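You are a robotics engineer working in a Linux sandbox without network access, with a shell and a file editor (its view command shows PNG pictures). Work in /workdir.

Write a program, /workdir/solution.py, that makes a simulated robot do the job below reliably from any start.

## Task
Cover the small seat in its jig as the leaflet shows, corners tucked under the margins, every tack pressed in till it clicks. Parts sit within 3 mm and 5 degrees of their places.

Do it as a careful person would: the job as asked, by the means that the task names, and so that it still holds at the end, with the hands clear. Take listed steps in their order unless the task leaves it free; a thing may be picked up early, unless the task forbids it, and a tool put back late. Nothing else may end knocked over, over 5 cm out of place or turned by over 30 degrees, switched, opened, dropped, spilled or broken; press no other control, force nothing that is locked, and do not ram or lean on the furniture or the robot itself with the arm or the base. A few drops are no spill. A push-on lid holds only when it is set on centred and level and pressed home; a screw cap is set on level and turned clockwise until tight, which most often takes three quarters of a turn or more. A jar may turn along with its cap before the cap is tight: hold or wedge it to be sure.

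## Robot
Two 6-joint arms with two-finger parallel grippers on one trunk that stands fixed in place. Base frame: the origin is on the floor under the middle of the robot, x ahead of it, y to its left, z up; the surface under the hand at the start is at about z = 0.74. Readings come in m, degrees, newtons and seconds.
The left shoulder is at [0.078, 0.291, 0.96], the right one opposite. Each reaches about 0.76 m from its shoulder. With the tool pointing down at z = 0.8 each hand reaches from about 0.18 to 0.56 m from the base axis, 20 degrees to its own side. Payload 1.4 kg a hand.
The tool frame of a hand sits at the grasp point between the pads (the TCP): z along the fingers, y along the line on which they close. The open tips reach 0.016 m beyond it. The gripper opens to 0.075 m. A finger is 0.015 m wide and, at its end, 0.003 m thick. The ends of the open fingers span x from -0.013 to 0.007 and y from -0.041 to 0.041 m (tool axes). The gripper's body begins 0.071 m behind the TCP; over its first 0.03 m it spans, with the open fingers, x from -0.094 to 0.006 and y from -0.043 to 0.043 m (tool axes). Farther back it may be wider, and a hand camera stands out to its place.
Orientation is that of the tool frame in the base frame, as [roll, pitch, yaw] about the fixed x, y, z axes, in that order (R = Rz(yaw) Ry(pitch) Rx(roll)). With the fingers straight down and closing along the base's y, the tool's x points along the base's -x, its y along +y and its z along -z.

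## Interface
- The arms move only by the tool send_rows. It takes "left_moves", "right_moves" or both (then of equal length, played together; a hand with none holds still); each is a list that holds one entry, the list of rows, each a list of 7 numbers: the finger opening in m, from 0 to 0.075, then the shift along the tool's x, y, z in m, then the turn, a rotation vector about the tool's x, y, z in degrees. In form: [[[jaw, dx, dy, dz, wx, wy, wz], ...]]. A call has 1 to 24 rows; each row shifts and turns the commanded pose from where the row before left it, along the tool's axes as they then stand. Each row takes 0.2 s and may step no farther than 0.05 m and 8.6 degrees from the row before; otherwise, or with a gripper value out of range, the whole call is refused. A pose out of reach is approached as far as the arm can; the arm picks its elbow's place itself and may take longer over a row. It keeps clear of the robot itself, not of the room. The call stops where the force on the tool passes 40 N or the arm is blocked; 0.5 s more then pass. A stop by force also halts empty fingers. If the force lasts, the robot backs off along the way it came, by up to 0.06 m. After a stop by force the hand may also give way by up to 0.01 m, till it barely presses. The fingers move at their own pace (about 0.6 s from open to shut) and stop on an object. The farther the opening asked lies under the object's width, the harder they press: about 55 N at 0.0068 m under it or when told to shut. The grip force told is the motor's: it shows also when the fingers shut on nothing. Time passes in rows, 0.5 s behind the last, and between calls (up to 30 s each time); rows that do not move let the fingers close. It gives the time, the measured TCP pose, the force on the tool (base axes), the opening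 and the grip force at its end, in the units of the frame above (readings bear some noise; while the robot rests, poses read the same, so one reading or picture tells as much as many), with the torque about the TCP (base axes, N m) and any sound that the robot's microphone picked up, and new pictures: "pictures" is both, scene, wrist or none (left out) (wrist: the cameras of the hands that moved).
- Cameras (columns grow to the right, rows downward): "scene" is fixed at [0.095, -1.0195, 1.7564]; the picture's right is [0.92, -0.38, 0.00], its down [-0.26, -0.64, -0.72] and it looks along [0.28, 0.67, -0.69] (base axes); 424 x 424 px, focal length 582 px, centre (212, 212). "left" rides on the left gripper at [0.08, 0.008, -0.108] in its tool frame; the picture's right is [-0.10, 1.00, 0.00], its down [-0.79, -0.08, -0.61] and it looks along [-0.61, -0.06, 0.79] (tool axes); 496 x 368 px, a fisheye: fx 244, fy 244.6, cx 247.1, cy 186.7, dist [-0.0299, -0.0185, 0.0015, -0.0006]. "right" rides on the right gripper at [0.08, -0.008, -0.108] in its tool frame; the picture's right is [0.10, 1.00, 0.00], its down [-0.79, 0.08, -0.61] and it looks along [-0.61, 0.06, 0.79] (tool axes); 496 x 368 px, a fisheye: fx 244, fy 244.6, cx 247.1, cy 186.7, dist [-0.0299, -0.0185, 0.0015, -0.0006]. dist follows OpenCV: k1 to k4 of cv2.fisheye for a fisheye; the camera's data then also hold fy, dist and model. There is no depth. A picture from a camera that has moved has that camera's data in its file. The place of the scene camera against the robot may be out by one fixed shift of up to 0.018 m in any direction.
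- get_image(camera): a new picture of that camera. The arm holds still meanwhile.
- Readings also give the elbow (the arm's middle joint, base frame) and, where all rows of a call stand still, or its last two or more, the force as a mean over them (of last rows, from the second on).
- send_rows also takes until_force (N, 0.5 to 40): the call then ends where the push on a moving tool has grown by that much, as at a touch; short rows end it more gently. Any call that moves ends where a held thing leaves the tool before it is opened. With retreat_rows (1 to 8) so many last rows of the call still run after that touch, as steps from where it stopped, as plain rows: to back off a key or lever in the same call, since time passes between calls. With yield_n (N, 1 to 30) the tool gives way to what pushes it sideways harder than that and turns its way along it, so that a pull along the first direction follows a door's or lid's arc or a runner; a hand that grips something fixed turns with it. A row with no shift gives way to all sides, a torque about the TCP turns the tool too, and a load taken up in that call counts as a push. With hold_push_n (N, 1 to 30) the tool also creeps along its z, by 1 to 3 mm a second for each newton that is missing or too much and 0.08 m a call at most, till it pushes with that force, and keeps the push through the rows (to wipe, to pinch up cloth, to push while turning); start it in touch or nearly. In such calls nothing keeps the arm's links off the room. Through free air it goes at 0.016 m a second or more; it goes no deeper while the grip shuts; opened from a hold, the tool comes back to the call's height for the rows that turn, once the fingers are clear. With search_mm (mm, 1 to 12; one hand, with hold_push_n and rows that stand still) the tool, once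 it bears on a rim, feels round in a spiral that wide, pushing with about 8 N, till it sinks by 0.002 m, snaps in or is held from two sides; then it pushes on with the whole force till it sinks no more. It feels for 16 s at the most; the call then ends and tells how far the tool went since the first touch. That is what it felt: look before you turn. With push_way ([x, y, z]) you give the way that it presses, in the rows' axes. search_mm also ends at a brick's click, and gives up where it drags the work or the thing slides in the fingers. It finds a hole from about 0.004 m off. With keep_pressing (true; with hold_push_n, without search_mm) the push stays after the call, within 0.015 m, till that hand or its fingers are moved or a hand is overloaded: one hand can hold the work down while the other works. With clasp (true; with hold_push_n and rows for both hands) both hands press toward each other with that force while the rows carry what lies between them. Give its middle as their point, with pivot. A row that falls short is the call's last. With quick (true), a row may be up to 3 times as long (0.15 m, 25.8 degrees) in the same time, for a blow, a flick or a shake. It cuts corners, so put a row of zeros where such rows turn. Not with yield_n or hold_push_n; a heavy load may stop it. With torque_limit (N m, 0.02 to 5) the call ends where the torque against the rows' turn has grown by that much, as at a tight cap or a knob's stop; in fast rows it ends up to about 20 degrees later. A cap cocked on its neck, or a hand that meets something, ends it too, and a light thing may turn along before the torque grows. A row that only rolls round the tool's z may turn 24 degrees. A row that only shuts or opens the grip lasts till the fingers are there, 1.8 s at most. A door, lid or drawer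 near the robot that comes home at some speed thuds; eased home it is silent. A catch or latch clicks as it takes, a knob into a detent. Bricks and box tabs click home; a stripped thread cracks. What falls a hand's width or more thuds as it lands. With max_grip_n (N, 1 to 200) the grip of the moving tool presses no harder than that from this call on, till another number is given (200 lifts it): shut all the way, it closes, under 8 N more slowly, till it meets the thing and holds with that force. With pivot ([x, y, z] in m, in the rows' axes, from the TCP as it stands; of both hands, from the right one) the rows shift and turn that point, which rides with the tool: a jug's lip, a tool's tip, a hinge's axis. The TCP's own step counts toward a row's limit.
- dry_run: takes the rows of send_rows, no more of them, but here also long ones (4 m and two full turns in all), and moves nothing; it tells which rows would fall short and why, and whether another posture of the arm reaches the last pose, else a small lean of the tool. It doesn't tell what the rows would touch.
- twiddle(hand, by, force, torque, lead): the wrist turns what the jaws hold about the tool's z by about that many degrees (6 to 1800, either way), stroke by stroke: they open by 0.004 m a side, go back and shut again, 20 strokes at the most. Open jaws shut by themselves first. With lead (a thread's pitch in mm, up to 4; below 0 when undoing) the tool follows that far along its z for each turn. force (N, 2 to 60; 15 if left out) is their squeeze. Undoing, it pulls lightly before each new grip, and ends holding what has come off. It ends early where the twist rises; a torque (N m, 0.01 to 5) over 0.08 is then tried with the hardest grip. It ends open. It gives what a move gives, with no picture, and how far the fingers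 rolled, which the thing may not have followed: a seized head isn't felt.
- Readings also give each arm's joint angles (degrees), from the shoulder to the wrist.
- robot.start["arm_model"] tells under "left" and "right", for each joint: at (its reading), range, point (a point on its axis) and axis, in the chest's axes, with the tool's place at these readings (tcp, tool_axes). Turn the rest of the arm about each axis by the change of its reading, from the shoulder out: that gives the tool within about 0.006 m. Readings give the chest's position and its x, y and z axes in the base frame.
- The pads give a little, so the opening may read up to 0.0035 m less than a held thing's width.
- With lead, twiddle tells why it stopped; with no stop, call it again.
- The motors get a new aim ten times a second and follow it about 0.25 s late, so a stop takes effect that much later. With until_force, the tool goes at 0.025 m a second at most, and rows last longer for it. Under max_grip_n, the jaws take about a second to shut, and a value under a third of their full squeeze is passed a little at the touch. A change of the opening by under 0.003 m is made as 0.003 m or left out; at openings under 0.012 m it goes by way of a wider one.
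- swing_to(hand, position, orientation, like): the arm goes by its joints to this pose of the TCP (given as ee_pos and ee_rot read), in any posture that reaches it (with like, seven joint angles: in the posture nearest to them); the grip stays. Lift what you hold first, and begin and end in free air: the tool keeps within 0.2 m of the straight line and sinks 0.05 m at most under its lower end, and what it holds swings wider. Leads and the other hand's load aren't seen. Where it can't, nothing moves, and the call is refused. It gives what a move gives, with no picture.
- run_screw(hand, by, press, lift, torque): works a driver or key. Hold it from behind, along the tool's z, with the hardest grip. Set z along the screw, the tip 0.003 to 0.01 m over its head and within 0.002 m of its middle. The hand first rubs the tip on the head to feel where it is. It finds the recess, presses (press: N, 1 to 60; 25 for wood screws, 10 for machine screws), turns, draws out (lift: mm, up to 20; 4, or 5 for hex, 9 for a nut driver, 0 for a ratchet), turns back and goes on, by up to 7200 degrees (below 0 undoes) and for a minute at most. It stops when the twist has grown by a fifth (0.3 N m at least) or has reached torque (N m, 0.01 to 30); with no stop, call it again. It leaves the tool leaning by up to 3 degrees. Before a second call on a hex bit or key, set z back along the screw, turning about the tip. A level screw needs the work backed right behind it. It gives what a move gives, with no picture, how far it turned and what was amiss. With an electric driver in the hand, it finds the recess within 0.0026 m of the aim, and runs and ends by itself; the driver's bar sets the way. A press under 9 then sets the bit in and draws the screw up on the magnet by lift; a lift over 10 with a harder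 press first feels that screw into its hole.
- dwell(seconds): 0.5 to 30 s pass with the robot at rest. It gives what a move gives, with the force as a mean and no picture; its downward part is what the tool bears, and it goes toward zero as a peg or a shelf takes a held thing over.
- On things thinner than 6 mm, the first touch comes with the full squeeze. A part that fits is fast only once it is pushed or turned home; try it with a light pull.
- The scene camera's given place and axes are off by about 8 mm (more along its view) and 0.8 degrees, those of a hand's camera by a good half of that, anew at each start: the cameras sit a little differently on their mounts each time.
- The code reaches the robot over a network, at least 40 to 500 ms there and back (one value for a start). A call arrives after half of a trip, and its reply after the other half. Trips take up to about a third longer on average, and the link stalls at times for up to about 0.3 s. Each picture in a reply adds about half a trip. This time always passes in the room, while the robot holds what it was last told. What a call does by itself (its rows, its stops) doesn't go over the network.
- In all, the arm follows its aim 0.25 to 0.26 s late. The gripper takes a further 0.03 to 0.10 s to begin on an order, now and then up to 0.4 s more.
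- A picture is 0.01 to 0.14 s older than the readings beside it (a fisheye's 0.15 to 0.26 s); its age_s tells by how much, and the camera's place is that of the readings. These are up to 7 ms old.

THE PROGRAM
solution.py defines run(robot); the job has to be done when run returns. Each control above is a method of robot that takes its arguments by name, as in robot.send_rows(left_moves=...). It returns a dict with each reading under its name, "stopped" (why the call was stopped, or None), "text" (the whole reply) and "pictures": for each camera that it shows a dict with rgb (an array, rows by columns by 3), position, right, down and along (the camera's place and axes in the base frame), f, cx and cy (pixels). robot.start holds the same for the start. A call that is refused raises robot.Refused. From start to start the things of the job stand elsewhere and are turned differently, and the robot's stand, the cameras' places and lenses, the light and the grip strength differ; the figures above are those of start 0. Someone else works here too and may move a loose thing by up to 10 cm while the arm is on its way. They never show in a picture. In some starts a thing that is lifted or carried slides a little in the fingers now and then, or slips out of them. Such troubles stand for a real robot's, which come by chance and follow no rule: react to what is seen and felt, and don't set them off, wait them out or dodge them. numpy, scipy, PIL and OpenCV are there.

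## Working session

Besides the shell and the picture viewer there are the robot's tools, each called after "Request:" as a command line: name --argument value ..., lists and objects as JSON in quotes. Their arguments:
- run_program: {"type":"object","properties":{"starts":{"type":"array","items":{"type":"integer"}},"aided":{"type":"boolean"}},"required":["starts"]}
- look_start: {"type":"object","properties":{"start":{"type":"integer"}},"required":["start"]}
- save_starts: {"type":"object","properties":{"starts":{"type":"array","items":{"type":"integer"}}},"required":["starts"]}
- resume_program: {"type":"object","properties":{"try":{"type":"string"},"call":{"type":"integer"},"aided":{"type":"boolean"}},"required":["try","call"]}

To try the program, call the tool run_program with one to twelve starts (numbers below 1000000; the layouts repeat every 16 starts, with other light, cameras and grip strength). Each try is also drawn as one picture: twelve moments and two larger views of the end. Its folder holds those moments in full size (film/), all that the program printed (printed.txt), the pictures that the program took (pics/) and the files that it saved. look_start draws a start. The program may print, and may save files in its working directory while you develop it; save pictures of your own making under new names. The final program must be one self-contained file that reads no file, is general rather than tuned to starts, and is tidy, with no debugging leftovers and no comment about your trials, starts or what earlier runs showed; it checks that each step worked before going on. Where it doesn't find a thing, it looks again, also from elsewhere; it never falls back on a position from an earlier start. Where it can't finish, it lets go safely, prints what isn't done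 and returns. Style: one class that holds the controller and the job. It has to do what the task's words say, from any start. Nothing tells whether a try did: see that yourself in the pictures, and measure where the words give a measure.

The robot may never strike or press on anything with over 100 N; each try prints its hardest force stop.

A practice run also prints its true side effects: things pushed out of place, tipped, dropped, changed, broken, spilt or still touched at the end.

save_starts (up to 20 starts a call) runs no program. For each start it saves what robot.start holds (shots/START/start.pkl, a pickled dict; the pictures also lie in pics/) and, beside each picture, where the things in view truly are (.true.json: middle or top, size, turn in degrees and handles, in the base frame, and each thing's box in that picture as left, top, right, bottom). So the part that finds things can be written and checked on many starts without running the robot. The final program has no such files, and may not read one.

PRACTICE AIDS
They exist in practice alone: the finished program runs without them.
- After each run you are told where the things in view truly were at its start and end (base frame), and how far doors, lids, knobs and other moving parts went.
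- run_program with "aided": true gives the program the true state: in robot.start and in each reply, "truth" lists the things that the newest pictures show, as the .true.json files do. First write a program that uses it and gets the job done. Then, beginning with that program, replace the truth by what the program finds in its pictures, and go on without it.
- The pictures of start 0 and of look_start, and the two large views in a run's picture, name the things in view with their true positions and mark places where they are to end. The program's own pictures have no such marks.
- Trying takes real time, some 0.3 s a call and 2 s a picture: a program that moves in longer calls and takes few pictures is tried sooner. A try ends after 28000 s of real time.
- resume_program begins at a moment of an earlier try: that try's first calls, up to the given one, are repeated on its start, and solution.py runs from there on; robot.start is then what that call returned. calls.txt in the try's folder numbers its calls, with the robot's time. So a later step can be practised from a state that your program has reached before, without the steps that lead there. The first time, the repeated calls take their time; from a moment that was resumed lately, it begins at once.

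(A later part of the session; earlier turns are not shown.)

```bash
cd /workdir && sed -n 1,420p core.py
```

```text
from itertools import chain, islice, product, tee
from types import SimpleNamespace as Bag

import cv2
import numpy as np
from scipy.linalg import block_diag, solve_triangular
from scipy.ndimage import distance_transform_cdt
from scipy.spatial.transform import Rotation

SIDES = ('left', 'right')
JOINTS = [0, 1, 3, 4, 5, 6]
UP = np.array([0., 0., 1.])
SHELF = np.array([0.175, 0., 0.852])

# The jig's frame: origin on the mat under the middle of the seat, x away from the robot, z up.
RACK_HOLES = np.array([(-0.145, s * 0.305 + k * 0.045, 0.015) for s in (1, -1) for k in range(-2, 3)])
PLY_HOLES = np.array([(s * 0.076, k * 0.06, 0.) for s in (1, -1) for k in (-1, 0, 1)]
                     + [(s * 0.03, k * 0.101, 0.) for s in (1, -1) for k in (1, -1)])

FINGER_HOLES = np.array([(0., 0.029, 0.), (0., -0.029, 0.)])
FINGER_HOLE_RADIUS, EYELET_RADIUS, EYELET_OUT, FLAP_LENGTH = 0.016, 0.0057, 0.0205, 0.035
LEANS = np.array(list(product((-16, -8, 0, 8, 16), (-21, -14, -7, 0, 7, 14, 21))))
SLAB_CORNERS = np.array([(i * 0.094, k * 0.119, 0.) for i in (1, -1) for k in (1, -1)])
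CIRCLE = np.array([(np.cos(a), np.sin(a)) for a in np.arange(32) * np.pi / 16])
TABLE, TABLE_EDGE, TABLE_END, MAT_FRONT, MAT_BACK, MAT_SIDE = -0.012, -0.236, -0.495, -0.21, 0.15, 0.44
FIXTURES = [(TABLE_EDGE, 1, TABLE_END, 1, -1, TABLE), (MAT_FRONT, MAT_BACK, -MAT_SIDE, MAT_SIDE, -1, 0),
            (-0.157, -0.133, 0.1925, 0.4175, -1, 0.015), (-0.157, -0.133, -0.4175, -0.1925, -1, 0.015),
            (0.16, 1, -0.22, 0.22, -1, 0.06), (0.185, 1, -0.22, 0.22, -1, 0.14), (0.22, 1, -0.22, 0.22, -1, 0.32),
            *((-x, x, -y, y, -1, 0.046) for x, y in ((0.1, 0.1), (0.092, 0.108), (0.084, 0.116), (0.076, 0.125))),
            *((-0.112, 0.112, y - 0.019, y + 0.019, -1, 0.018) for y in (0.077, -0.077)),
            *((x - 0.018, x + 0.018, -0.137, 0.137, -1, 0.018) for x in (0.052, -0.052)),
            *((x - 0.008, x + 0.008, y - 0.11, y + 0.11, -1, 0.008) for x in (-0.035, 0.085) for y in (0.305, -0.305))]
MAT_COLOUR = np.array([74., 90., 78.], np.float32)
HEAD_RADIUS, HEAD_HALF, PIN_RADIUS, PIN_END = 0.008, 0.004, 0.0018, 0.018
GRIP_WIDTHS = {'head': 0.015, 'pin': 0.0028, 'ends': 0.021}
STEEP, CARRY, RIM, TACK_TOP = 33, 0.098, 0.046, 0.058
TACK_GROUNDS = [(-0.14, 0.09), (-0.14, 0.27), (-0.14, 0.44), (0.02, 0.42), (0.02, 0.22), (0., 0.04), (-0.1, 0.57)]
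SURVEY = [(-0.05, 0.3, 0.13, 0, 5), (-0.12, 0.3, 0.09, 0, 0), (-0.11, 0.28, 0.1, 60, 10), (-0.11, 0.3, 0.1, -70, 5),
          (-0.03, 0.305, 0.1, 0, 25), (-0.13, 0.22, 0.09, -20, -15), (-0.1, 0.16, 0.14, -50, 10),
          (-0.08, 0.08, 0.16, -35, 25), (-0.03, 0.04, 0.14, -25, 38)]
PITCHES = (0, 15, -15, 30, -30, 40, 47)
SWEEP_PITCHES = (-25, -12, 0, 12, 24, 34, 42, 48, 53)
FEELERS = 0.001 * np.array([(0, 0), (2.5, 0), (-2.5, 0), (0, 2.5), (0, -2.5), (5, 0), (-5, 0)])
RUN_UPS = 0.001 * np.array([(9, 0), (12, -2), (15, 2), (19, -3), (24, 0)])
FINGERTIP = np.array([0.005, 0., 0.0165])
# The ply's circling descent drags the foam back and to the left, so the middle of the two is this far from the ply's.
DRAG = np.array([0.0006, 0.0005, 0.])

# A finger's outline in the tool's axes: x, z and its thickness there.
FINGER = np.array([(0.006, -0.051, 0.023), (0.006, -0.03, 0.014), (0.006, -0.015, 0.008), (0.006, -0.006, 0.006),
                   (0.006, 0., 0.0045), (0.006, 0.005, 0.0037), (0.006, 0.01, 0.003), (0.006, 0.0145, 0.0025),
                   (0.002, 0.0165, 0.0025), (-0.004, 0.0165, 0.0025), (-0.009, 0.014, 0.0025), (-0.013, 0.011, 0.003),
                   (-0.018, 0.007, 0.0035), (-0.024, 0.002, 0.0045), (-0.033, -0.005, 0.006), (-0.048, -0.017, 0.009),
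                   (-0.07, -0.034, 0.016), (-0.092, -0.051, 0.023)])
SHUT_FINGERS = np.vstack([np.linspace(a, b, 6)[:, [0, 2, 1]] * [1, side, 1] for a, b in zip(FINGER, FINGER[1:])
                          for side in (1, -1)])
# Balls (x, y, z, radius) that cover the rest of the hand: the rail, the motor, the wrist and the camera.
HAND = np.array([(x, y, -0.08, 0.02) for x in (-0.012, -0.044, -0.078) for y in (-0.032, 0, 0.032)]
                + [(-0.044, 0, -0.125, 0.036), (-0.044, 0, -0.19, 0.055), (0.086, 0, -0.117, 0.012)]
                + [(x, 0, -0.12, 0.008) for x in (0.01, 0.035, 0.06)])

# An arm's errors: joint zeros, camera shift and turn, base shift and tilt, sag, link lengths, play, lens.
ZERO, SHIFT, TURN, BASE, TILT, SAG, LINK, PLAY, LENS = (
    slice(a, b) for a, b in zip((0, 6, 9, 12, 15, 17, 21, 23, 26), (6, 9, 12, 15, 17, 21, 23, 26, 29)))
ARM_PRIOR = np.r_[np.zeros(17), np.radians([0.03, 0.1, 0.8, 0.8]), 0, 0, np.radians([0.11, 0.04, 0.04]), 0, 0.5, 0.5]
ARM_SPREAD = np.r_[np.radians([2, 1, 1, 1.5, 1.5, 4]), 0.005, 0.003, 0.006, np.radians([0.4] * 3), [0.015] * 3,
                   np.radians([1, 1]), np.radians([0.08, 0.12, 0.4, 1]), 0.001, 0.001, np.radians([0.05] * 3),
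                   0.002, 0.4, 0.4]
QUIVER = np.radians([1.8, 2.4, 1.2])
SLACK = np.radians([0.06, 0.04, 0.05, 0.1, 0.08, 0.08])


def unit(v):
    v = np.asarray(v, float)
    return v / np.linalg.norm(v, axis=-1, keepdims=True)


def skew(v):
    return np.array([[0, -v[2], v[1]], [v[2], 0, -v[0]], [-v[1], v[0], 0]])


def turn(v):
    """The rotation matrix of a rotation vector."""
    return cv2.Rodrigues(np.asarray(v, float))[0]


def rotvec(rot):
    return Rotation.from_matrix(rot).as_rotvec()


def squared(rot):
    u, _, v = np.linalg.svd(rot)
    return u @ v


def about_z(degrees):
    return turn(UP * np.radians(degrees))


def wrap(degrees):
    return (degrees + 180) % 360 - 180


def bearing(v):
    return np.degrees(np.arctan2(v[1], v[0]))


def attitude(yaw=0., pitch=0., roll=0.):
    """A tool that faces along yaw, its fingers swung forward by pitch and to the right by roll."""
    return (about_z(yaw) @ turn([-np.radians(roll), 0, 0]) @ turn([0, -np.radians(pitch), 0])
            @ np.diag([-1., 1., -1.]))


def forward(arm, q):
    """Tool place and axes, joint points and joint axes at the joint angles q (radians)."""
    rot, shift, points, axes = np.eye(3), np.zeros(3), [], []
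    for point, axis, angle in zip(arm.points, arm.axes, q - arm.q0):
        points.append(rot @ point + shift)
        axes.append(rot @ axis)
        rot = rot @ turn(axis * angle)
        shift = points[-1] - rot @ point
    return rot @ arm.tcp + shift, rot @ arm.tool, np.array(points), np.array(axes)


def inverse(arm, pos, rot, q):
    """Joint angles near q for a tool pose, or None."""
    last = np.inf
    for _ in range(40):
        p, r, points, axes = forward(arm, q)
        miss = np.r_[pos - p, 0.2 * rotvec(rot @ r.T)]
        size = np.linalg.norm(miss)
        if size < 2e-5:
            return q
        if abs(last - size) < 1e-5:
            break
        last = size
        jac = np.vstack([np.cross(axes, p - points).T, 0.2 * axes.T])
        step = np.linalg.solve(jac.T @ jac + 1e-6 * np.eye(6), jac.T @ miss)
        q = np.clip(q + step * min(1, 0.5 / np.abs(step).max()), arm.low, arm.high)
    return None


def weight_torques(rot, points, axes):
    """About what the arm's own weight puts on joints two to five."""
    masses = [((points[1] + points[2]) / 2, 1.3), ((points[2] + points[3]) / 2, 1.0), (points[3], 0.4),
              (points[4], 0.4), (points[5] + 0.03 * rot[:, 2], 0.7)]
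    torques = []
    for j in range(1, 5):
        lever = sum(mass * (place - points[j]) for place, mass in masses[j - 1:])
        torques.append(9.81 * (axes[j, 1] * lever[0] - axes[j, 0] * lever[1]))
    return np.array(torques)


def to_pixels(lens, points):
    """Pixels of points that are given in the camera's axes."""
    r = np.hypot(points[..., 0], points[..., 1]) + 1e-12
    angle = np.arctan2(r, points[..., 2])
    if lens.dist is None:
        bent = np.tan(np.minimum(angle, 1.5))
    else:
        bent = angle * np.polyval(np.r_[lens.dist[::-1], 1], np.minimum(angle, 1.6) ** 2)
    return points[..., :2] * (bent / r)[..., None] * lens.focal + lens.centre


def to_rays(lens, pixels):
    m = (np.asarray(pixels, float) - lens.centre) / lens.focal
    bent = np.linalg.norm(m, axis=-1) + 1e-12
    angle = np.arctan(bent)
    if lens.dist is not None:
        for _ in range(8):
            angle = bent / np.polyval(np.r_[lens.dist[::-1], 1], angle ** 2)
    return np.concatenate([m * (np.sin(angle) / bent)[..., None], np.cos(angle)[..., None]], -1)


def project(view, points):
    return to_pixels(view.lens, (np.asarray(points, float) - view.pos) @ view.rot)


def on_level(view, pixels, z):
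    rays = to_rays(view.lens, pixels) @ view.rot.T
    return view.pos + rays * ((z - view.pos[2]) / np.minimum(rays[..., 2], -1e-6))[..., None]


def sample(image, pixels):
    flat = np.asarray(pixels, np.float32).reshape(-1, 2)
    grid = np.resize(flat, (-(-len(flat) // 1024), 1024, 2))
    values = cv2.remap(image, grid, None, cv2.INTER_LINEAR)
    return values.reshape(-1, *image.shape[2:])[:len(flat)].reshape(*np.shape(pixels)[:-1], *image.shape[2:])


def mat_colour(rgb, last):
    """The mat's colour in a picture: at first the greenest common dark colour, later what is near the last one."""
    colours = cv2.GaussianBlur(rgb, (0, 0), 1)[::3, ::3].reshape(-1, 3) + 0.1
    colours = colours[(colours[:, 1] > 35) & (colours[:, 1] < 165)]
    hues, hue = np.log(colours[:, ::2] / colours[:, 1:2]), np.log(last[::2] / last[1])
    if last is MAT_COLOUR:
        greenness = np.exp(-np.maximum(hues.sum(1), -0.33) / 0.06)
        counts = np.histogram2d(*hues.T, bins=38, range=[(-0.4, -0.02)] * 2, weights=greenness)[0]
        hue = 0.01 * np.array(np.unravel_index(cv2.GaussianBlur(counts, (0, 0), 2).argmax(), counts.shape)) - 0.395
    near = np.linalg.norm(hues - hue, axis=1) < 0.06
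    return np.median(colours[near], 0) if near.sum() > 600 else last


def balanced(rgb, mat):
    """A picture with the camera's cast and brightness taken out, and the red of what is overexposed made up."""
    blown = ramp(rgb[..., 0] / np.percentile(rgb[..., 0], 99.5), 0.9, 0.95)
    red, green, blue = np.moveaxis(rgb * MAT_COLOUR / mat, -1, 0)
    red = red + blown * np.maximum((1.02 + 0.18 * ramp(green / (blue + 1), 1.37, 1.43)) * green - red, 0)
    return np.dstack([red, green, blue]).astype(np.float32)


def wood_holes(rgb):
    """Middles of the small dark spots that have wood all round."""
    red = rgb[..., 0]
    ground = cv2.blur(cv2.morphologyEx(rgb, cv2.MORPH_CLOSE, cv2.getStructuringElement(cv2.MORPH_ELLIPSE, (17, 17))),
                      (5, 5))
    woody = (ground[..., 0] > 1.1 * ground[..., 1]) & (ground[..., 1] > 1.15 * ground[..., 2]) & (ground[..., 0] > 40)
    count, labels, boxes, _ = cv2.connectedComponentsWithStats(((red < 0.7 * ground[..., 0]) & woody).astype(np.uint8))
    found = []
    for i in range(1, count):
        x, y, w, h, area = boxes[i]
        if area < 3 or max(w, h) > 18 or min(x, y, red.shape[1] - x - w, red.shape[0] - y - h) < 4:
            continue
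        window = np.s_[y - 3:y + h + 3, x - 3:x + w + 3]
        spot = (labels[window] == i).astype(np.uint8)
        inner = cv2.dilate(spot, np.ones((3, 3)))
        ring = rgb[window][cv2.dilate(spot, np.ones((5, 5))) > inner]
        level = np.median(ring[:, 0]) + 1e-6
        wood = (ring[:, 0] > 1.08 * ring[:, 1]) & (ring[:, 1] > 1.12 * ring[:, 2])
        weight = np.clip(0.92 - red[window] / level, 0, 0.45) * inner
        if wood.mean() > 0.95 and ring[:, 0].min() > 0.7 * level and weight.sum() > 1:
            rows, columns = np.mgrid[window]
            found.append([(weight * columns).sum() / weight.sum(), (weight * rows).sum() / weight.sum()])
    return np.array(found).reshape(-1, 2)


def match_pattern(pattern, seen, turns, reach, tolerance):
    """Lay a flat pattern on seen points: (score, pairs, turn, shift) of the best fit."""
    best = (0, [], 0, np.zeros(2))
    middle = pattern.mean(0)
    for angle in turns if len(seen) else ():
        turned = (pattern - middle) @ about_z(angle)[:2, :2].T + middle
        offsets = seen[None] - turned[:, None]
        shifts = offsets.reshape(-1, 2)
        shifts = shifts[np.linalg.norm(shifts, axis=1) < reach]
        if not len(shifts):
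            continue
        gaps = np.linalg.norm(offsets[None] - shifts[:, None, None], axis=-1)
        scores = np.clip(1 - (gaps.min(2) / tolerance) ** 2, 0, 1).sum(1) - 0.3 * np.linalg.norm(shifts, axis=1) / reach
        k = scores.argmax()
        if scores[k] > best[0]:
            pairs = [(i, row.argmin()) for i, row in enumerate(gaps[k]) if row.min() < tolerance]
            best = (scores[k], pairs, angle, shifts[k])
    return best


def ramp(values, low, high):
    return np.clip((values - low) / (high - low), 0, 1)


def looks_like(stuff, view, rgb):
    """From 0 to 1, how well colours of a picture fit foam, ply or linen. Overexposed foam loses its yellow."""
    red, green, blue = np.moveaxis(np.log(rgb + 4), -1, 0)
    if stuff == 'foam':
        yellow = np.maximum(ramp(green - blue, 0.11, 0.19), ramp(rgb[..., 1] / view.brightest, 0.92, 0.96))
        return yellow * ramp(np.abs(red - green), 0.17, 0.12) * ramp(green, 3.9, 4.3)
    if stuff == 'ply':
        return ramp(red - blue, 0.36, 0.5) * ramp(red - green, 0.08, 0.14) * ramp(red, 3.7, 4.1)
    return ramp(np.abs(red - blue), 0.42, 0.3) * ramp(red - green, -0.15, -0.1) * ramp(green, 3.7, 4.1)


def ring_map(view, centre, axes, radius, reach, stuff):
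    """Places in a plane round a centre, and how much each looks like the middle of a round opening in some stuff."""
    size = int(8 * reach / radius) + 1
    places = centre + np.mgrid[-size - 10:size + 11, -size - 10:size + 11].transpose(1, 2, 0) @ axes * radius / 8
    pixels = project(view, places)
    rgb, free = sample(view.rgb, pixels), sample(view.free, pixels)
    colour, weight = np.log(rgb + 10), looks_like(stuff, view, rgb) * free
    total = 0
    for way in CIRCLE:
        inner, outer = (np.s_[i:i + 2 * size + 1, k:k + 2 * size + 1]
                        for i, k in (10 + np.round(r * way).astype(int) for r in (6.3, 9.9)))
        total += weight[outer] * free[inner] * np.tanh(np.linalg.norm(colour[outer] - colour[inner], axis=-1) / 0.35)
    return places[10:-10, 10:-10].reshape(-1, 3), cv2.blur(total / len(CIRCLE), (2, 2)).ravel()


def ring_middle(view, centre, axes, radius):
    """The exact middle of a round edge and the share of it that shows."""
    radii = radius * np.linspace(0.6, 1.4, 33)
    middles = (radii[1:] + radii[:-1]) / 2
    for width in (0.3, 0.2, 0.2):
        pixels = project(view, centre + radii[:, None, None] * (CIRCLE @ axes))
        rgb = sample(view.rgb, pixels)
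        likely = np.exp(-((middles / radius - 1) / width) ** 2 / 2)
        slopes = np.linalg.norm(np.diff(rgb, axis=0), axis=-1) * likely[:, None]
        edges = middles @ slopes ** 4 / ((slopes ** 4).sum(0) + 1e-9) - radius
        shows = sample(view.free, pixels[8:-8]).all(0) & (slopes.sum(0) > 0.1 * np.linalg.norm(rgb[-1], axis=-1))
        weights, design = 1. * shows, np.c_[CIRCLE, np.ones(len(CIRCLE))]
        for _ in range(4):
            weighted = design.T * weights
            fit = np.linalg.solve(weighted @ design + np.diag([0.01, 0.01, 3]), weighted @ edges)
            weights = shows / (1 + ((edges - design @ fit) / 0.0005) ** 2)
        centre = centre + fit[:2] @ axes
    return centre, weights.mean()


def hole_pair(view, rough, lean):
    """The middles of a slab's finger holes if it leans by so many degrees about x and y, and how well that fits."""
    tilt = turn(np.radians([*lean, 0]))
    rays, middle = rough - view.pos, rough.mean(0) - view.pos
    ends, shares = zip(*(ring_middle(view, view.pos + ray * (middle @ tilt[:, 2]) / (ray @ tilt[:, 2]), tilt.T[:2],
                                     FINGER_HOLE_RADIUS) for ray in rays))
    scale = 0.058 / (np.linalg.norm(ends[0] - ends[1]) + 1e-6)
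    return Bag(ends=view.pos + scale * (ends - view.pos), lean=lean, tilt=tilt,
               score=np.mean(shares) - abs(scale - 1) - 0.003 * np.linalg.norm(lean) - 0.04 * lean.any())


def outline_fit(view, slab, pos, rot):
    """Correct a slab's pose by its outline in a picture; None if too little of the outline fits."""
    stuff = looks_like(slab.name, view, cv2.GaussianBlur(view.rgb, (0, 0), 0.7)).astype(np.float32)
    sides = [(way, half, length) for way, half, length in zip(np.eye(3)[:2], slab.half, slab.half[::-1] - 0.03)]
    outward = np.array([sign * way for way, _, _ in sides for sign in (1, -1) for _ in range(15)])
    edges = np.array([sign * half * way + along * np.cross(UP, way) for way, half, length in sides for sign in (1, -1)
                      for along in np.linspace(-length, length, 15)])
    fit = np.zeros(6)
    for reach in (40, 30, 18, 10, 6, 6):
        spread = 0.001 * np.array([4, 0.01, 1, 0.1, 100, 0.1] if reach > 10 else [4, 1, 2, 5, 100, 10])
        middle, axes = pos + fit[:3], turn(fit[3:]) @ rot
        faced = ((axes.T @ (view.pos - middle) - edges) * outward).sum(1) > 0
        points = middle + (edges - np.outer(faced, slab.thickness * UP)) @ axes.T
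        pixels = project(view, points)
        slopes = np.stack([project(view, points + step) - pixels for step in 1e-6 * np.eye(3)], -1) / 1e-6
        normals = unit(np.einsum('nij,nj->ni', slopes, np.cross(UP, outward) @ axes.T))[:, ::-1] * [1, -1]
        normals *= np.sign(((pixels - project(view, middle)) * normals).sum(1))[:, None]
        steps = np.arange(-reach - 3, reach + 3.1, 0.5)
        lines = pixels[:, None] + steps[:, None] * normals[:, None]
        values, free = sample(stuff, lines), sample(view.free, lines)
        falls = (values[:, :-8] - values[:, 8:]) * free[:, :-8] * free[:, 8:]
        falls = cv2.blur(falls, (7, 1)) * (1 - 0.3 * np.abs(steps[4:-4]) / reach)
        pulls = np.einsum('ni,nij->nj', normals, slopes)
        jac = np.c_[pulls, np.cross(points - middle, pulls)]
        miss, step = steps[4:-4][falls.argmax(1)], np.zeros(6)
        for blur in (reach, reach / 3, reach / 6):
            weights = (falls.max(1) > 0.4) / (1 + ((miss - jac @ step) / blur) ** 2) ** 2
            normal = (jac.T * weights) @ jac + np.diag(spread ** -2.)
            step = np.linalg.solve(normal, (jac.T * weights) @ miss - fit / spread ** 2)
        fit += step
    return (pos + fit[:3], turn(fit[3:]) @ rot) if weights.sum() > 15 else None


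def hand_balls(jaw):
    """The hand as balls (x, y, z, radius) in the tool's axes."""
    x, z, thickness = FINGER.T
    return np.vstack([np.c_[x, side * (jaw / 2 + part * thickness), z, 0 * z] for side in (1, -1) for part in (0, 1)]
                     + [HAND])


def slab_hold(pitch, roll, depth):
    """The tool's pose over the middle of a slab's top that has the fingertips in the middle of its holes."""
    rot = attitude(0, pitch, roll)
    outline = FINGER[:, :2] @ rot[:, ::2].T
    rim = outline[:, 2].min() + depth
    lowest = outline[:, 2].argmin()
    ends = [[np.interp(rim, half[:, 2], half[:, k]) for k in range(3)]
            for half in (outline[lowest:], outline[lowest::-1])]
    return -np.mean(ends, 0), rot


def bounds(points, margin):
    """The box under and round some points."""
    low, high = np.min(points, 0) - margin, np.max(points, 0) + margin
    return low[0], high[0], low[1], high[1], -1, high[2]


def box_gaps(points, boxes):
    """Distances from points to boxes (x, x, y, y, z, z); below zero inside."""
    outside = np.maximum(boxes[:, 0::2] - points[:, None], points[:, None] - boxes[:, 1::2])
    return np.linalg.norm(np.maximum(outside, 0), axis=-1) + np.minimum(outside.max(-1), 0)


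def tack_gaps(points, tack):
    along = (points - tack.head) @ tack.axis
    across = np.linalg.norm(points - tack.head - along[:, None] * tack.axis, axis=1)
    outside = np.c_[np.abs(along) - HEAD_HALF, across - HEAD_RADIUS]
    head = np.linalg.norm(np.maximum(outside, 0), axis=1) + np.minimum(outside.max(1), 0)
    return np.minimum(head, np.hypot(along - np.clip(along, 0, PIN_END - PIN_RADIUS), across) - PIN_RADIUS)


def tack_extent(axis, way):
    """How far a tack reaches from the middle of its head along a direction."""
    share = axis @ way
    return max(HEAD_HALF * abs(share) + HEAD_RADIUS * np.sqrt(max(1 - share ** 2, 0)), PIN_END * share)


def finger_extent(rot, way):
    """How far the fingers reach from the tool's point along a direction."""
    return (FINGER[:, :2] @ (way @ rot)[::2]).max()


def tack_axis(yaw, rise):
    yaw, rise = np.radians(yaw), np.radians(rise)
    return np.stack([np.cos(yaw) * np.cos(rise), np.sin(yaw) * np.cos(rise), np.sin(rise) + 0 * yaw], -1)


def lay_pitches(held):
    """The pitches of the hand at which a held tack lies about level, the best first."""
    rises = {pitch: np.degrees(np.arcsin((attitude(0, pitch) @ held.axis)[2])) for pitch in PITCHES}
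    return sorted((pitch for pitch in PITCHES if -15 < rises[pitch] < 22), key=lambda pitch: abs(rises[pitch]) // 5)


def tack_match(patch, heads, axes):
    """How much of a patch each tack pose (the head's middle, the way of the pin) explains; about 1 at best."""
    offsets = heads - patch.eye
    scale = (patch.distance / (offsets @ patch.ray))[:, None]
    spots = (patch.grid[None] - (offsets @ patch.plane.T * scale)[:, None]) / scale[..., None]
    flat = axes @ patch.plane.T + 1e-9
    side_on, facing = np.linalg.norm(flat, axis=1)[:, None], -(axes @ patch.ray)[:, None]
    flat = flat / side_on
    along = spots[..., 0] * flat[:, :1] + spots[..., 1] * flat[:, 1:]
    across = np.abs(spots[..., 1] * flat[:, :1] - spots[..., 0] * flat[:, 1:])
```

```bash
cd /workdir && sed -n 420,860p core.py
```

```text
    across = np.abs(spots[..., 1] * flat[:, :1] - spots[..., 0] * flat[:, 1:])
    bulge = np.abs(facing) * np.sqrt(np.maximum(HEAD_RADIUS ** 2 - across ** 2, 0))
    head = ramp(np.maximum(across - HEAD_RADIUS, np.abs(along) - HEAD_HALF * side_on - bulge), 0.0007, -0.0007)
    nearest = np.clip(along, HEAD_HALF * side_on, (PIN_END - PIN_RADIUS) * side_on)
    pin = ramp(np.hypot(along - nearest, across) - PIN_RADIUS, 0.0007, -0.0007)
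    pin = pin * (1 - head * (facing < 0))
    return (head * (1 - pin)) @ patch.head + pin @ patch.pin


def make_flap(name, pivot, inward, half):
    """A piece of linen that turns about a level line: upright at 0 degrees, folded in at 90."""
    pivot, inward = np.array(pivot, float), unit(inward)
    axis = np.cross(UP, inward)
    holes = np.flatnonzero((PLY_HOLES - pivot) @ inward < 0.021)
    eyelets = np.outer(PLY_HOLES[holes] @ axis, axis) + EYELET_OUT * UP
    return Bag(name=name, pivot=pivot, inward=inward, axis=axis, half=half, holes=holes, eyelets=eyelets, part=None,
               tries=0)


class Trouble(Exception):
    """A step that didn't work."""


class SeatCoverer:
    def __init__(self, robot):
        self.robot = robot
        self.reply = robot.start
        self.arms = {side: self.make_arm(side, k) for k, side in enumerate(SIDES)}
        self.origin, self.heading = np.array([0.5, 0., 0.752]), np.eye(3)
        self.prior, spread = np.tile(ARM_PRIOR, 2), np.tile(ARM_SPREAD, 2)
        self.fit = self.prior.copy()
        self.covariance, self.sureness = np.diag(spread ** 2), np.diag(spread ** -2.)
        self.sightings, self.tacks, self.phantoms, self.active = [], [], [], None
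        self.holes, self.misses = ['empty'] * len(PLY_HOLES), np.zeros(len(PLY_HOLES))
        self.floor = 0.004
        self.boxes = {'anything': [(-0.25, 1, -1, 1, -1, 0.12)]}
        self.foam = Bag(name='foam', part=None, home=np.array([0.025, 0.305, 0.038]), seated=0.034, thickness=0.03,
                        half=np.array([0.091, 0.1175]), depth=0.014, squeeze=12, drop=0.016,
                        halfway=np.array([0.007, 0.272, 0.008]))
        self.ply = Bag(name='ply', part=None, home=np.array([0.025, -0.305, 0.017]), seated=0.043, thickness=0.009,
                       half=np.array([0.0935, 0.119]), depth=0.012, squeeze=35, drop=0.,
                       halfway=np.array([0.007, -0.272, 0.008]), covered=False)
        self.corners = [make_flap(f'{x} {y} corner', (i * 0.085, k * 0.11, 0.044), (-i, -k, 0), 0.01)
                        for x, i in (('back', 1), ('front', -1)) for y, k in (('left', 1), ('right', -1))]
        self.margins = [make_flap('back margin', (0.0965, 0, 0.046), (-1, 0, 0), 0.095),
                        make_flap('left margin', (0, 0.1215, 0.046), (0, -1, 0), 0.07),
                        make_flap('right margin', (0, -0.1215, 0.046), (0, 1, 0), 0.07),
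                        make_flap('front margin', (-0.0965, 0, 0.046), (1, 0, 0), 0.095)]
        self.take(robot.start)
        for arm in self.arms.values():
            arm.aim = arm.now.pos, arm.now.rot

    # ---------------------------------------------------------------- the arms and their errors

    def make_arm(self, side, index):
        start = self.robot.start
        model, picture = start['arm_model'][side], start['pictures'][side]
        chest, axes = np.array(start['chest position']), np.array(start['chest axes']).T
        limits = np.radians(model['range'])[JOINTS]
        arm = Bag(side=side, params=slice(index * len(ARM_PRIOR), (index + 1) * len(ARM_PRIOR)),
                  q0=np.radians(model['at'])[JOINTS], low=limits[:, 0] + 0.03, high=limits[:, 1] - 0.03,
                  points=np.array(model['point'])[JOINTS] @ axes.T + chest,
                  axes=unit(np.array(model['axis'])[JOINTS] @ axes.T), tcp=axes @ model['tcp'] + chest,
                  tool=squared(axes @ np.array(model['tool_axes']).T), now=None, slack=np.zeros(6), slack_at=None,
                  jaw=min(0.075, start[side + '_width']), held=None,
                  mat=mat_colour(picture['rgb'].astype(np.float32), MAT_COLOUR))
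        arm.low[2] = np.radians(21)
        rot = Rotation.from_euler('xyz', start[side + '_ee_rot'], degrees=True).as_matrix()
        arm.camera_pos = rot.T @ (picture['position'] - np.array(start[side + '_ee_pos']))
        arm.camera_rot = rot.T @ squared(np.array([picture[k] for k in ('right', 'down', 'along')]).T)
        arm.lens = Bag(focal=np.array([picture['f'], picture['fy']]), centre=np.array([picture['cx'], picture['cy']]),
                       dist=np.array(picture['dist']))
        return arm

    def take(self, reply):
        """Keep the readings of a reply. A snap or a pop comes from the tack nearest to the working hand."""
        self.reply = reply
        for side, arm in self.arms.items():
            q = np.radians(reply[side + '_joint angles'])[JOINTS]
            lag = np.zeros(6) if arm.now is None else np.clip(arm.now.lag + (q - arm.now.q) / np.radians(0.15), -1, 1)
            arm.now = Bag(q=q, lag=lag, pos=np.array(reply[side + '_ee_pos']),
                          rot=Rotation.from_euler('xyz', reply[side + '_ee_rot'], degrees=True).as_matrix())
            arm.width = reply[side + '_width']
        heard = str(reply.get('heard'))
        if self.ply.covered and ('snap' in heard or 'pop' in heard):
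            nearest = np.linalg.norm((PLY_HOLES - self.tool(self.active)[0])[:, :2], axis=1).argmin()
            self.holes[nearest] = 'home' if heard.rfind('snap') > heard.rfind('pop') else 'standing'

    def foot(self, arm):
        """About where an arm's first joint is in the jig's frame."""
        return self.heading.T @ (arm.points[0] - self.origin)

    def true_tool(self, arm, reading, slack=0.):
        """Where the tool really is in the jig's frame at a reading, and how that depends on the arm's errors."""
        x = self.fit[arm.params]
        p0, r0, points, axes = forward(arm, reading.q)
        torques = weight_torques(r0, points, axes)
        errors = x[ZERO] + slack
        errors[1:5] += x[SAG] * torques
        errors[[0, 4, 5]] -= x[PLAY] * reading.lag[[0, 4, 5]]
        p1, r1, points, axes = forward(arm, reading.q + errors)
        links = unit(points[2:4] - points[1:3])
        frame = self.heading.T @ turn(np.r_[x[TILT], 0])
        foot = self.heading.T @ (points[0] - self.origin) + x[BASE]
        pos = foot + frame @ (p1 + reading.pos - p0 + x[LINK] @ links - points[0])
        rot = frame @ r1 @ r0.T @ reading.rot
        points, axes = foot + (points - points[0]) @ frame.T, axes @ frame.T
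        joints = np.vstack([np.cross(axes, pos - points).T, axes.T])
        jac = np.zeros((6, len(x)))
        jac[:, ZERO], jac[:, SAG] = joints, joints[:, 1:5] * torques
        jac[:, PLAY] = -joints[:, [0, 4, 5]] * reading.lag[[0, 4, 5]]
        jac[:3, BASE], jac[:3, LINK] = np.eye(3), frame @ links.T
        jac[:3, TILT], jac[3:, TILT] = np.cross(self.heading[:2], pos - foot).T, self.heading[:2].T
        return pos, rot, jac

    def slack_near(self, arm, q):
        """The joints' play as last seen; it counts only near that posture."""
        if arm.slack_at is None:
            return np.zeros(6)
        return arm.slack * np.exp(-np.sum((q - arm.slack_at) ** 2) / 0.3 ** 2)

    def tool(self, arm):
        return self.true_tool(arm, arm.now, self.slack_near(arm, arm.now.q))[:2]

    def posture(self, arm, pos, rot, near=None):
        """The reading at which the tool really has this pose, or None if it is out of reach."""
        want_pos, want_rot = self.origin + self.heading @ pos, self.heading @ rot
        if near is None:
            wrist = want_pos - 0.2 * want_rot[:, 2] - 0.044 * want_rot[:, 0] - arm.points[0]
            swing = np.radians(bearing(wrist))
            roll = np.radians(wrap(bearing([want_rot[1, 1], -want_rot[0, 1]]) - bearing(wrist)))
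            sign = np.sign(arm.axes[0, 2])
            q = np.clip([sign * swing, 0.6, 1.4, 0.9, 1.57, -sign * roll], arm.low, arm.high)
            near = Bag(q=q, lag=arm.now.lag)
            near.pos, near.rot = forward(arm, q)[:2]
        wide = Bag(**{**vars(arm), 'low': arm.low - 0.1, 'high': arm.high + 0.1})
        for _ in range(3):
            p, r, _ = self.true_tool(arm, near, self.slack_near(arm, near.q))
            goal_pos = near.pos + self.heading @ (pos - p)
            goal_rot = self.heading @ rot @ r.T @ self.heading.T @ near.rot
            q = inverse(wide, goal_pos, goal_rot, near.q)
            if q is None:
                return None
            near = Bag(q=q, lag=arm.now.lag, pos=goal_pos, rot=goal_rot)
        return near if np.all(q > arm.low) and np.all(q < arm.high) else None

    def goal(self, arm, pos, rot):
        goal = None if pos is None else self.posture(arm, pos, rot)
        if goal is None:
            raise Trouble(f'a place is out of the {arm.side} arm\'s reach')
        return goal

    def note(self, *what):
        pass

    # ---------------------------------------------------------------- seeing

    def place_view(self, view, slack=0.):
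        """Give a hand camera's picture its true place and lens; returns how the place depends on the errors."""
        arm = self.arms[view.side]
        x = self.fit[arm.params]
        view.tool_pos, view.tool_rot, jac = self.true_tool(arm, view.reading, slack)
        lever = view.tool_rot @ (arm.camera_pos + x[SHIFT])
        view.pos, view.rot = view.tool_pos + lever, view.tool_rot @ turn(x[TURN]) @ arm.camera_rot
        view.lens = Bag(focal=arm.lens.focal * (1 + x[LENS][0]), centre=arm.lens.centre + x[LENS][1:],
                        dist=arm.lens.dist)
        jac[:3] -= skew(lever) @ jac[3:]
        jac[:3, SHIFT] = jac[3:, TURN] = view.tool_rot
        return jac

    def make_view(self, arm, picture):
        axes = squared(np.array([picture[k] for k in ('right', 'down', 'along')]).T)
        reading = Bag(**{**vars(arm.now), 'rot': axes @ arm.camera_rot.T})
        rgb = picture['rgb'].astype(np.float32)
        arm.mat = mat_colour(rgb, arm.mat)
        view = Bag(side=arm.side, reading=reading, rgb=balanced(rgb, arm.mat), width=arm.width, marks=[])
        view.brightest = np.percentile(view.rgb[..., 1], 99.5)
        self.place_view(view, self.slack_near(arm, reading.q))
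        view.free = self.hand_mask(view)
        return view

    def new_part(self, pose, spread):
        """Add the unknown pose (x, y, z, turns about x, y, z) of a thing to the fit; returns where it is kept."""
        self.prior, self.fit = np.r_[self.prior, pose], np.r_[self.fit, pose]
        self.covariance = block_diag(self.covariance, np.diag(np.square(spread)))
        self.sureness = block_diag(self.sureness, np.diag(1 / np.square(spread)))
        return slice(len(self.fit) - 6, len(self.fit))

    def loosen(self):
        """Allow for the jig, the seat in it and the ply in that having been shoved a little since the last picture."""
        ways, shove = np.zeros((len(self.fit), 7)), 0.0006 if self.ply.covered else 0.0012
        for arm in self.arms.values():
            ways[arm.params][BASE, :3] = np.c_[shove * np.eye(3)[:, :2], 0.002 * np.cross(UP, self.foot(arm))]
            ways[arm.params][ZERO.start, 2] = 0.002 * arm.axes[0, 2]
        if self.ply.covered:
            ways[self.ply.part][:2, 3:5] = 0.0004 * np.eye(2)
            for part in filter(None, (thing.part for thing in [self.ply] + self.margins)):
                ways[part][:2, 5:] = 0.001 * np.eye(2)
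        self.covariance = self.covariance + ways @ ways.T
        self.prior, self.sureness, self.sightings = self.fit.copy(), np.linalg.inv(self.covariance), []

    def set_flap(self, flap, angle, doubt):
        edges = [FLAP_LENGTH * turn(np.radians(angle + k * doubt) * flap.axis) @ UP for k in (-1.4, 1.4)]
        self.boxes[flap.name] = [bounds([flap.pivot + side * flap.half * flap.axis + edge
                                         for side in (1, -1) for edge in edges + [0]], 0.001)]
        if len(flap.eyelets):
            flap.part = self.new_part(np.r_[flap.pivot, np.radians(angle) * flap.axis],
                                      np.r_[[0.0002 + 0.00006 * doubt] * 2, 0.0002,
                                            np.radians(doubt) * np.abs(flap.axis) + 1e-4])

    def set_slab(self, slab, pos, rot, spread):
        slab.part = self.new_part(np.r_[pos, rotvec(rot)], spread)
        self.boxes[slab.name] = [bounds(self.on_part(slab.part, (SLAB_CORNERS + SLAB_CORNERS[0] * [i, k, 0]) / 4), 0)
                                 for i, k in product((-3, -1, 1, 3), repeat=2)]

    def on_part(self, part, points):
        if part is None:
            return np.array(points, float)
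        return self.fit[part][:3] + np.asarray(points, float) @ turn(self.fit[part][3:]).T

    def mark_model(self, view, marks):
        """Where marks (part, point) should show, how that depends on the fit, and on the joints' play."""
        arm = self.arms[view.side]
        place = self.place_view(view)
        points = np.array([view.tool_pos + view.tool_rot @ mark[1] if mark[0] == 'hand' else self.on_part(*mark[:2])
                           for mark in marks])
        pixels = project(view, points)
        slopes = np.stack([project(view, points + step) - pixels for step in 1e-6 * np.eye(3)], -1) / 1e-6
        jac = np.zeros((len(marks), 2, len(self.fit)))
        for row, slope, point, pixel, mark in zip(jac, slopes, points, pixels, marks):
            own = np.hstack([-slope, slope @ skew(point - view.pos)]) @ place
            own[:, LENS] = np.c_[pixel - view.lens.centre, np.eye(2)]
            if mark[0] == 'hand':
                own[:, ZERO] = own[:, BASE.start:LENS.start] = 0
            row[:, arm.params] = own
            if isinstance(mark[0], slice):
                row[:, mark[0]] = np.hstack([slope, -slope @ skew(point - self.fit[mark[0]][:3])])
        jac = jac.reshape(-1, len(self.fit))
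        return pixels.ravel(), jac, jac[:, arm.params][:, ZERO] * SLACK

    def weigh(self, view):
        """Turn a picture's marks (part, point, pixel, blur) into their share of the normal equations."""
        pixels, jac, play = self.mark_model(view, view.marks)
        miss = np.concatenate([mark[2] for mark in view.marks]) - pixels
        noise = np.diag(np.repeat([mark[3] for mark in view.marks], 2) ** 2) + play @ play.T
        root = np.linalg.cholesky(noise)
        view.rows = solve_triangular(root, jac, lower=True)
        view.values = solve_triangular(root, miss + jac @ self.fit, lower=True)
        view.slack = SLACK * (play.T @ np.linalg.solve(noise, miss))

    def refit(self, views):
        for view in views:
            self.weigh(view)
        normal, right = self.sureness.copy(), np.zeros(len(self.fit))
        for view in self.sightings:
            n = view.rows.shape[1]
            normal[:n, :n] += view.rows.T @ view.rows
            right[:n] += view.rows.T @ (view.values - view.rows @ self.prior[:n])
        self.covariance = np.linalg.inv(normal)
        self.fit = self.prior + self.covariance @ right

    def learn(self, view, marks):
        """Refine the fit by the marks seen in a picture, leaving out those that don't agree with the rest."""
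        marks = list(marks)
        while marks:
            pixels, jac, play = self.mark_model(view, marks)
            miss = np.concatenate([mark[2] for mark in marks]) - pixels
            doubt = jac @ self.covariance @ jac.T
            noise = np.diag(np.repeat([mark[3] for mark in marks], 2) ** 2 + 1e-3 * np.diag(doubt)) + play @ play.T
            sureness = np.linalg.inv(doubt + 2 * noise)
            odd = np.abs(sureness @ miss / np.sqrt(np.diag(sureness))).reshape(-1, 2).max(1)
            if odd.max() < 4:
                break
            marks.pop(odd.argmax())
        arm, view.marks = self.arms[view.side], marks
        if marks:
            sighting = Bag(side=view.side, reading=view.reading, marks=marks)
            self.sightings.append(sighting)
            own = [other for other in self.sightings if other.side == view.side]
            for _ in range(3):
                self.refit(own if len(own) < 16 else [sighting])
            self.weigh(sighting)
            arm.slack, arm.slack_at = sighting.slack, view.reading.q
        self.place_view(view, self.slack_near(arm, view.reading.q))
        return len(marks)

    def doubts(self, view, part, points, normal):
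        """How far from its place in a plane each point may show; infinite where it is out of sight."""
        pixels, jac, play = self.mark_model(view, [(part, point) for point in points])
        blur = np.sqrt((((jac @ self.covariance) * jac).sum(1) + (play ** 2).sum(1)).reshape(-1, 2).max(1))
        rays = self.on_part(part, points) - view.pos
        grain = (rays ** 2).sum(1) / (np.abs(rays @ normal) + 1e-6) / view.lens.focal[0]
        shows = sample(view.free, pixels.reshape(-1, 2)) * (np.abs(unit(rays) @ normal) > 0.3)
        return np.where(shows, (3 * blur + 1) * grain, np.inf), grain

    def hole_marks(self, view, holes, part, points):
        """Pair the holes seen in a picture with the drilled holes of a part."""
        places = self.on_part(part, points)
        reach = min(self.doubts(view, part, points, UP)[0].min() + 0.002, 0.022)
        seen = on_level(view, holes, places[:, 2].mean())[:, :2]
        _, pairs, _, _ = match_pattern(places[:, :2], seen, np.arange(-8, 9, 2) if reach > 0.008 else [0], reach, 0.004)
        return [(part, points[i], holes[k], 0.15) for i, k in pairs if len(pairs) >= (1 if reach < 0.008 else 3)]

    def ring_marks(self, view, part, points, axes, radius, stuff):
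        """Find the round openings of a part in a picture."""
        axes = axes @ turn(self.fit[part][3:]).T
        marks = []
        for point, reach, grain in zip(points, *self.doubts(view, part, points, np.cross(*axes))):
            if reach < 9 * radius and radius > 2.5 * grain:
                places, scores = ring_map(view, self.on_part(part, point), axes, radius, min(reach, 0.018), stuff)
                middle, share = ring_middle(view, places[scores.argmax()], axes, radius)
                if scores.max() > 0.55 and share > 0.65:
                    marks.append((part, point, project(view, middle), 0.3 / share ** 2))
        return marks

    def find_marks(self, view):
        holes = wood_holes(view.rgb)
        marks = self.tip_marks(view)
        for rack in (RACK_HOLES[:5], RACK_HOLES[5:]):
            marks += self.hole_marks(view, holes, None, rack)
        if self.ply.part and not self.ply.covered:
            marks += self.hole_marks(view, holes, self.ply.part, PLY_HOLES)
        for slab in (self.foam, self.ply):
            if slab.part:
                marks += self.ring_marks(view, slab.part, FINGER_HOLES, np.eye(3)[:2], FINGER_HOLE_RADIUS, slab.name)
        for flap in self.margins:
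            empty = [eyelet for eyelet, hole in zip(flap.eyelets, flap.holes) if self.holes[hole] == 'empty']
            if flap.part and empty:
                facing = np.sign((view.pos - flap.pivot) @ turn(self.fit[flap.part][3:]) @ flap.inward)
                marks += self.ring_marks(view, flap.part, empty + 0.001 * facing * flap.inward,
                                         np.array([flap.axis, UP]), EYELET_RADIUS, 'linen')
        return marks

    def look(self, arm):
        """Take a picture and refine the fit by all that is known in it."""
        view = self.picture(arm)
        self.learn(view, self.find_marks(view))
        return view

    def tip_marks(self, view):
        """The hand's own fingertips, where they stand against something bright."""
        marks = []
        for side in (1, -1) if view.width > 0.04 else ():
            point = FINGERTIP + [0, side * (view.width / 2 + 0.0013), 0]
            tip, base = project(view, view.tool_pos + np.array([point, point - [0.004, 0, 0.01]]) @ view.tool_rot.T)
            way = unit(base - tip)
            along, across = np.mgrid[-26:26:0.25, -20:20:0.25]
            pixels = tip + along[..., None] * way + across[..., None] * [way[1], -way[0]]
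            red = sample(view.rgb[..., 0], pixels)
            bright, dark = np.median(red[:24]), np.percentile(red[-40:], 12)
            _, labels, boxes, _ = cv2.connectedComponentsWithStats((red < (bright + dark) / 2).astype(np.uint8))
            finger = labels == np.bincount(labels[-8:].ravel(), minlength=2)[1:].argmax() + 1
            if bright < 1.9 * dark or not finger.any() or finger[:24].any():
                continue
            end = along[finger].min()
            if 15 < (finger & (along < end + 6)).sum() / 16 < 45:
                marks.append(('hand', point, pixels[finger & (along < end + 2)].mean(0) - way, 0.5))
        return marks

    def hand_mask(self, view):
        """The pixels that the arm's own hand and the robot's body leave free."""
        free = np.zeros(view.rgb.shape[:2], np.uint8)
        cv2.circle(free, tuple(int(v) for v in view.lens.centre), 255, 1, -1)
        x, z, thickness = FINGER.T
        for side in (1, -1):
            edges = [np.c_[x, side * (view.width / 2 + y), z] for y in (0 * x - 0.0005, thickness + 0.0005)]
            for k in range(len(FINGER) // 2 - 1):
                slab = np.vstack([edge[[k, k + 1, -k - 1, -k - 2]] for edge in edges])
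                pixels = project(view, view.tool_pos + slab @ view.tool_rot.T)
                cv2.fillConvexPoly(free, cv2.convexHull(pixels.round().astype(np.int32)), 0)
            root = view.tool_pos + view.tool_rot @ [0.004, side * (view.width / 2 + 0.018), -0.052]
            cv2.circle(free, tuple(int(v) for v in project(view, root)), 26, 0, -1)
        free[int(view.lens.centre[1]) + 65:, 100:395] = 0
        _, front, _, _, _, top = self.shelf()
        if view.pos[2] > top:
            rows, columns = np.mgrid[:free.shape[0]:4, :free.shape[1]:4]
            ahead = (on_level(view, np.stack([columns, rows], -1) + 1.5, top)[..., 0] - front).clip(-1, 1)
            free[cv2.resize(ahead, free.shape[::-1]) < 0] = 0
        return cv2.erode(free, np.ones((3, 3)))

    def tint(self, view):
        """Work out, pixel by pixel, what looks like a tack's head and what like its pin."""
        if hasattr(view, 'head'):
            return
        rgb = cv2.GaussianBlur(view.rgb, (0, 0), 0.7)
        red, green, blue = (rgb + 3).transpose(2, 0, 1)
        plain = ramp(np.log(red / np.maximum(green, blue)), -0.15, -0.03)
        wood = ramp(np.log(red / blue), 0.36, 0.5) * ramp(red, 35, 55)
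        ground = cv2.morphologyEx(blue, cv2.MORPH_OPEN, np.ones((9, 9)))
        pale = ramp((blue - ground) / (ground + 25), 0.1, 0.42)
        view.head = plain * (1 - wood) * ramp(green, 125, 100)
        view.pin = pale * (1 - wood)
        view.brown = np.log(red / green)
        rows, columns = np.mgrid[:rgb.shape[0]:4, :rgb.shape[1]:4]
        places = on_level(view, np.stack([columns, rows], -1) + 1.5, TABLE).clip(-2, 2)
        places = cv2.resize(places, rgb.shape[1::-1])
        view.on_table = np.minimum(places[..., 0] - TABLE_EDGE, places[..., 1] - TABLE_END) > 0.002
        distances = np.linalg.norm(places - view.pos, axis=-1) * (1 - 0.016 / (view.pos[2] - TABLE))
        view.grain = distances / view.lens.focal[0]

    def patch(self, view, point):
        """The surroundings of a point as the camera faces them, weighted for tack_match."""
        self.tint(view)
        ray = unit(point - view.pos)
        across = unit(np.cross(ray, view.rot[:, 1]))
        patch = Bag(eye=view.pos, ray=ray, distance=np.linalg.norm(point - view.pos),
                    plane=np.array([across, np.cross(ray, across)]))
        grid = np.mgrid[-0.024:0.0241:0.001, -0.024:0.0241:0.001].reshape(2, -1).T
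        patch.grid = grid[np.linalg.norm(grid, axis=1) < 0.024]
        pixels = project(view, point + patch.grid @ patch.plane)
        head, pin, free, on_table = (sample(layer.astype(np.float32), pixels)
                                     for layer in (view.head, view.pin, view.free, view.on_table))
        patch.head = free * np.minimum(2 * head - 1, on_table) / 180
        patch.pin = free * (2 * pin + 0.9 * head - 0.7) / 120
        patch.seen = free[np.linalg.norm(patch.grid, axis=1) < 0.01].mean()
        return patch

    def see_tacks(self, view):
        """The tacks in a picture. Heads may run together with other dark things, so the blobs' cores are tried too."""
        self.tint(view)
        blobs = ((view.head > 0.5) & view.on_table & (view.free > 0)).astype(np.uint8)
        blobs = cv2.morphologyEx(blobs, cv2.MORPH_OPEN, cv2.getStructuringElement(cv2.MORPH_ELLIPSE, (4, 4)))
        depth, from_pin = (cv2.distanceTransform(mask.astype(np.uint8), cv2.DIST_L2, 3) * view.grain
                           for mask in (blobs * (view.brown > 0.03), view.pin < 0.4))
        tacks = []
        for mask, area, score in ((blobs, 3e-5, 0.6), (depth > 0.0025, 4e-6, 0.9),
                                  ((depth > 0.001) & (from_pin < 0.009), 8e-6, 0.9)):
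            _, _, boxes, middles = cv2.connectedComponentsWithStats(mask.astype(np.uint8))
            for box, middle in zip(boxes[1:], middles[1:]):
                size = view.grain[int(middle[1]), int(middle[0])]
                known = any(np.linalg.norm(project(view, tack.head) - middle) * size < 0.012 for tack in tacks)
                if not known and size < 0.0014 and area < box[4] * size ** 2 < 5e-4 and max(box[2:4]) * size < 0.035:
                    tack = self.fit_tack(view, middle - 0.5 * (mask is blobs))
                    if (tack.score > score and self.is_brown(view, tack.head)
                            and all(np.linalg.norm(tack.head - other.head) > 0.012 for other in tacks)):
                        tacks.append(tack)
        return tacks

    @staticmethod
    def is_brown(view, head):
        """Whether a tack's head would have its colour; linen in the shade is as dark, but grey."""
```

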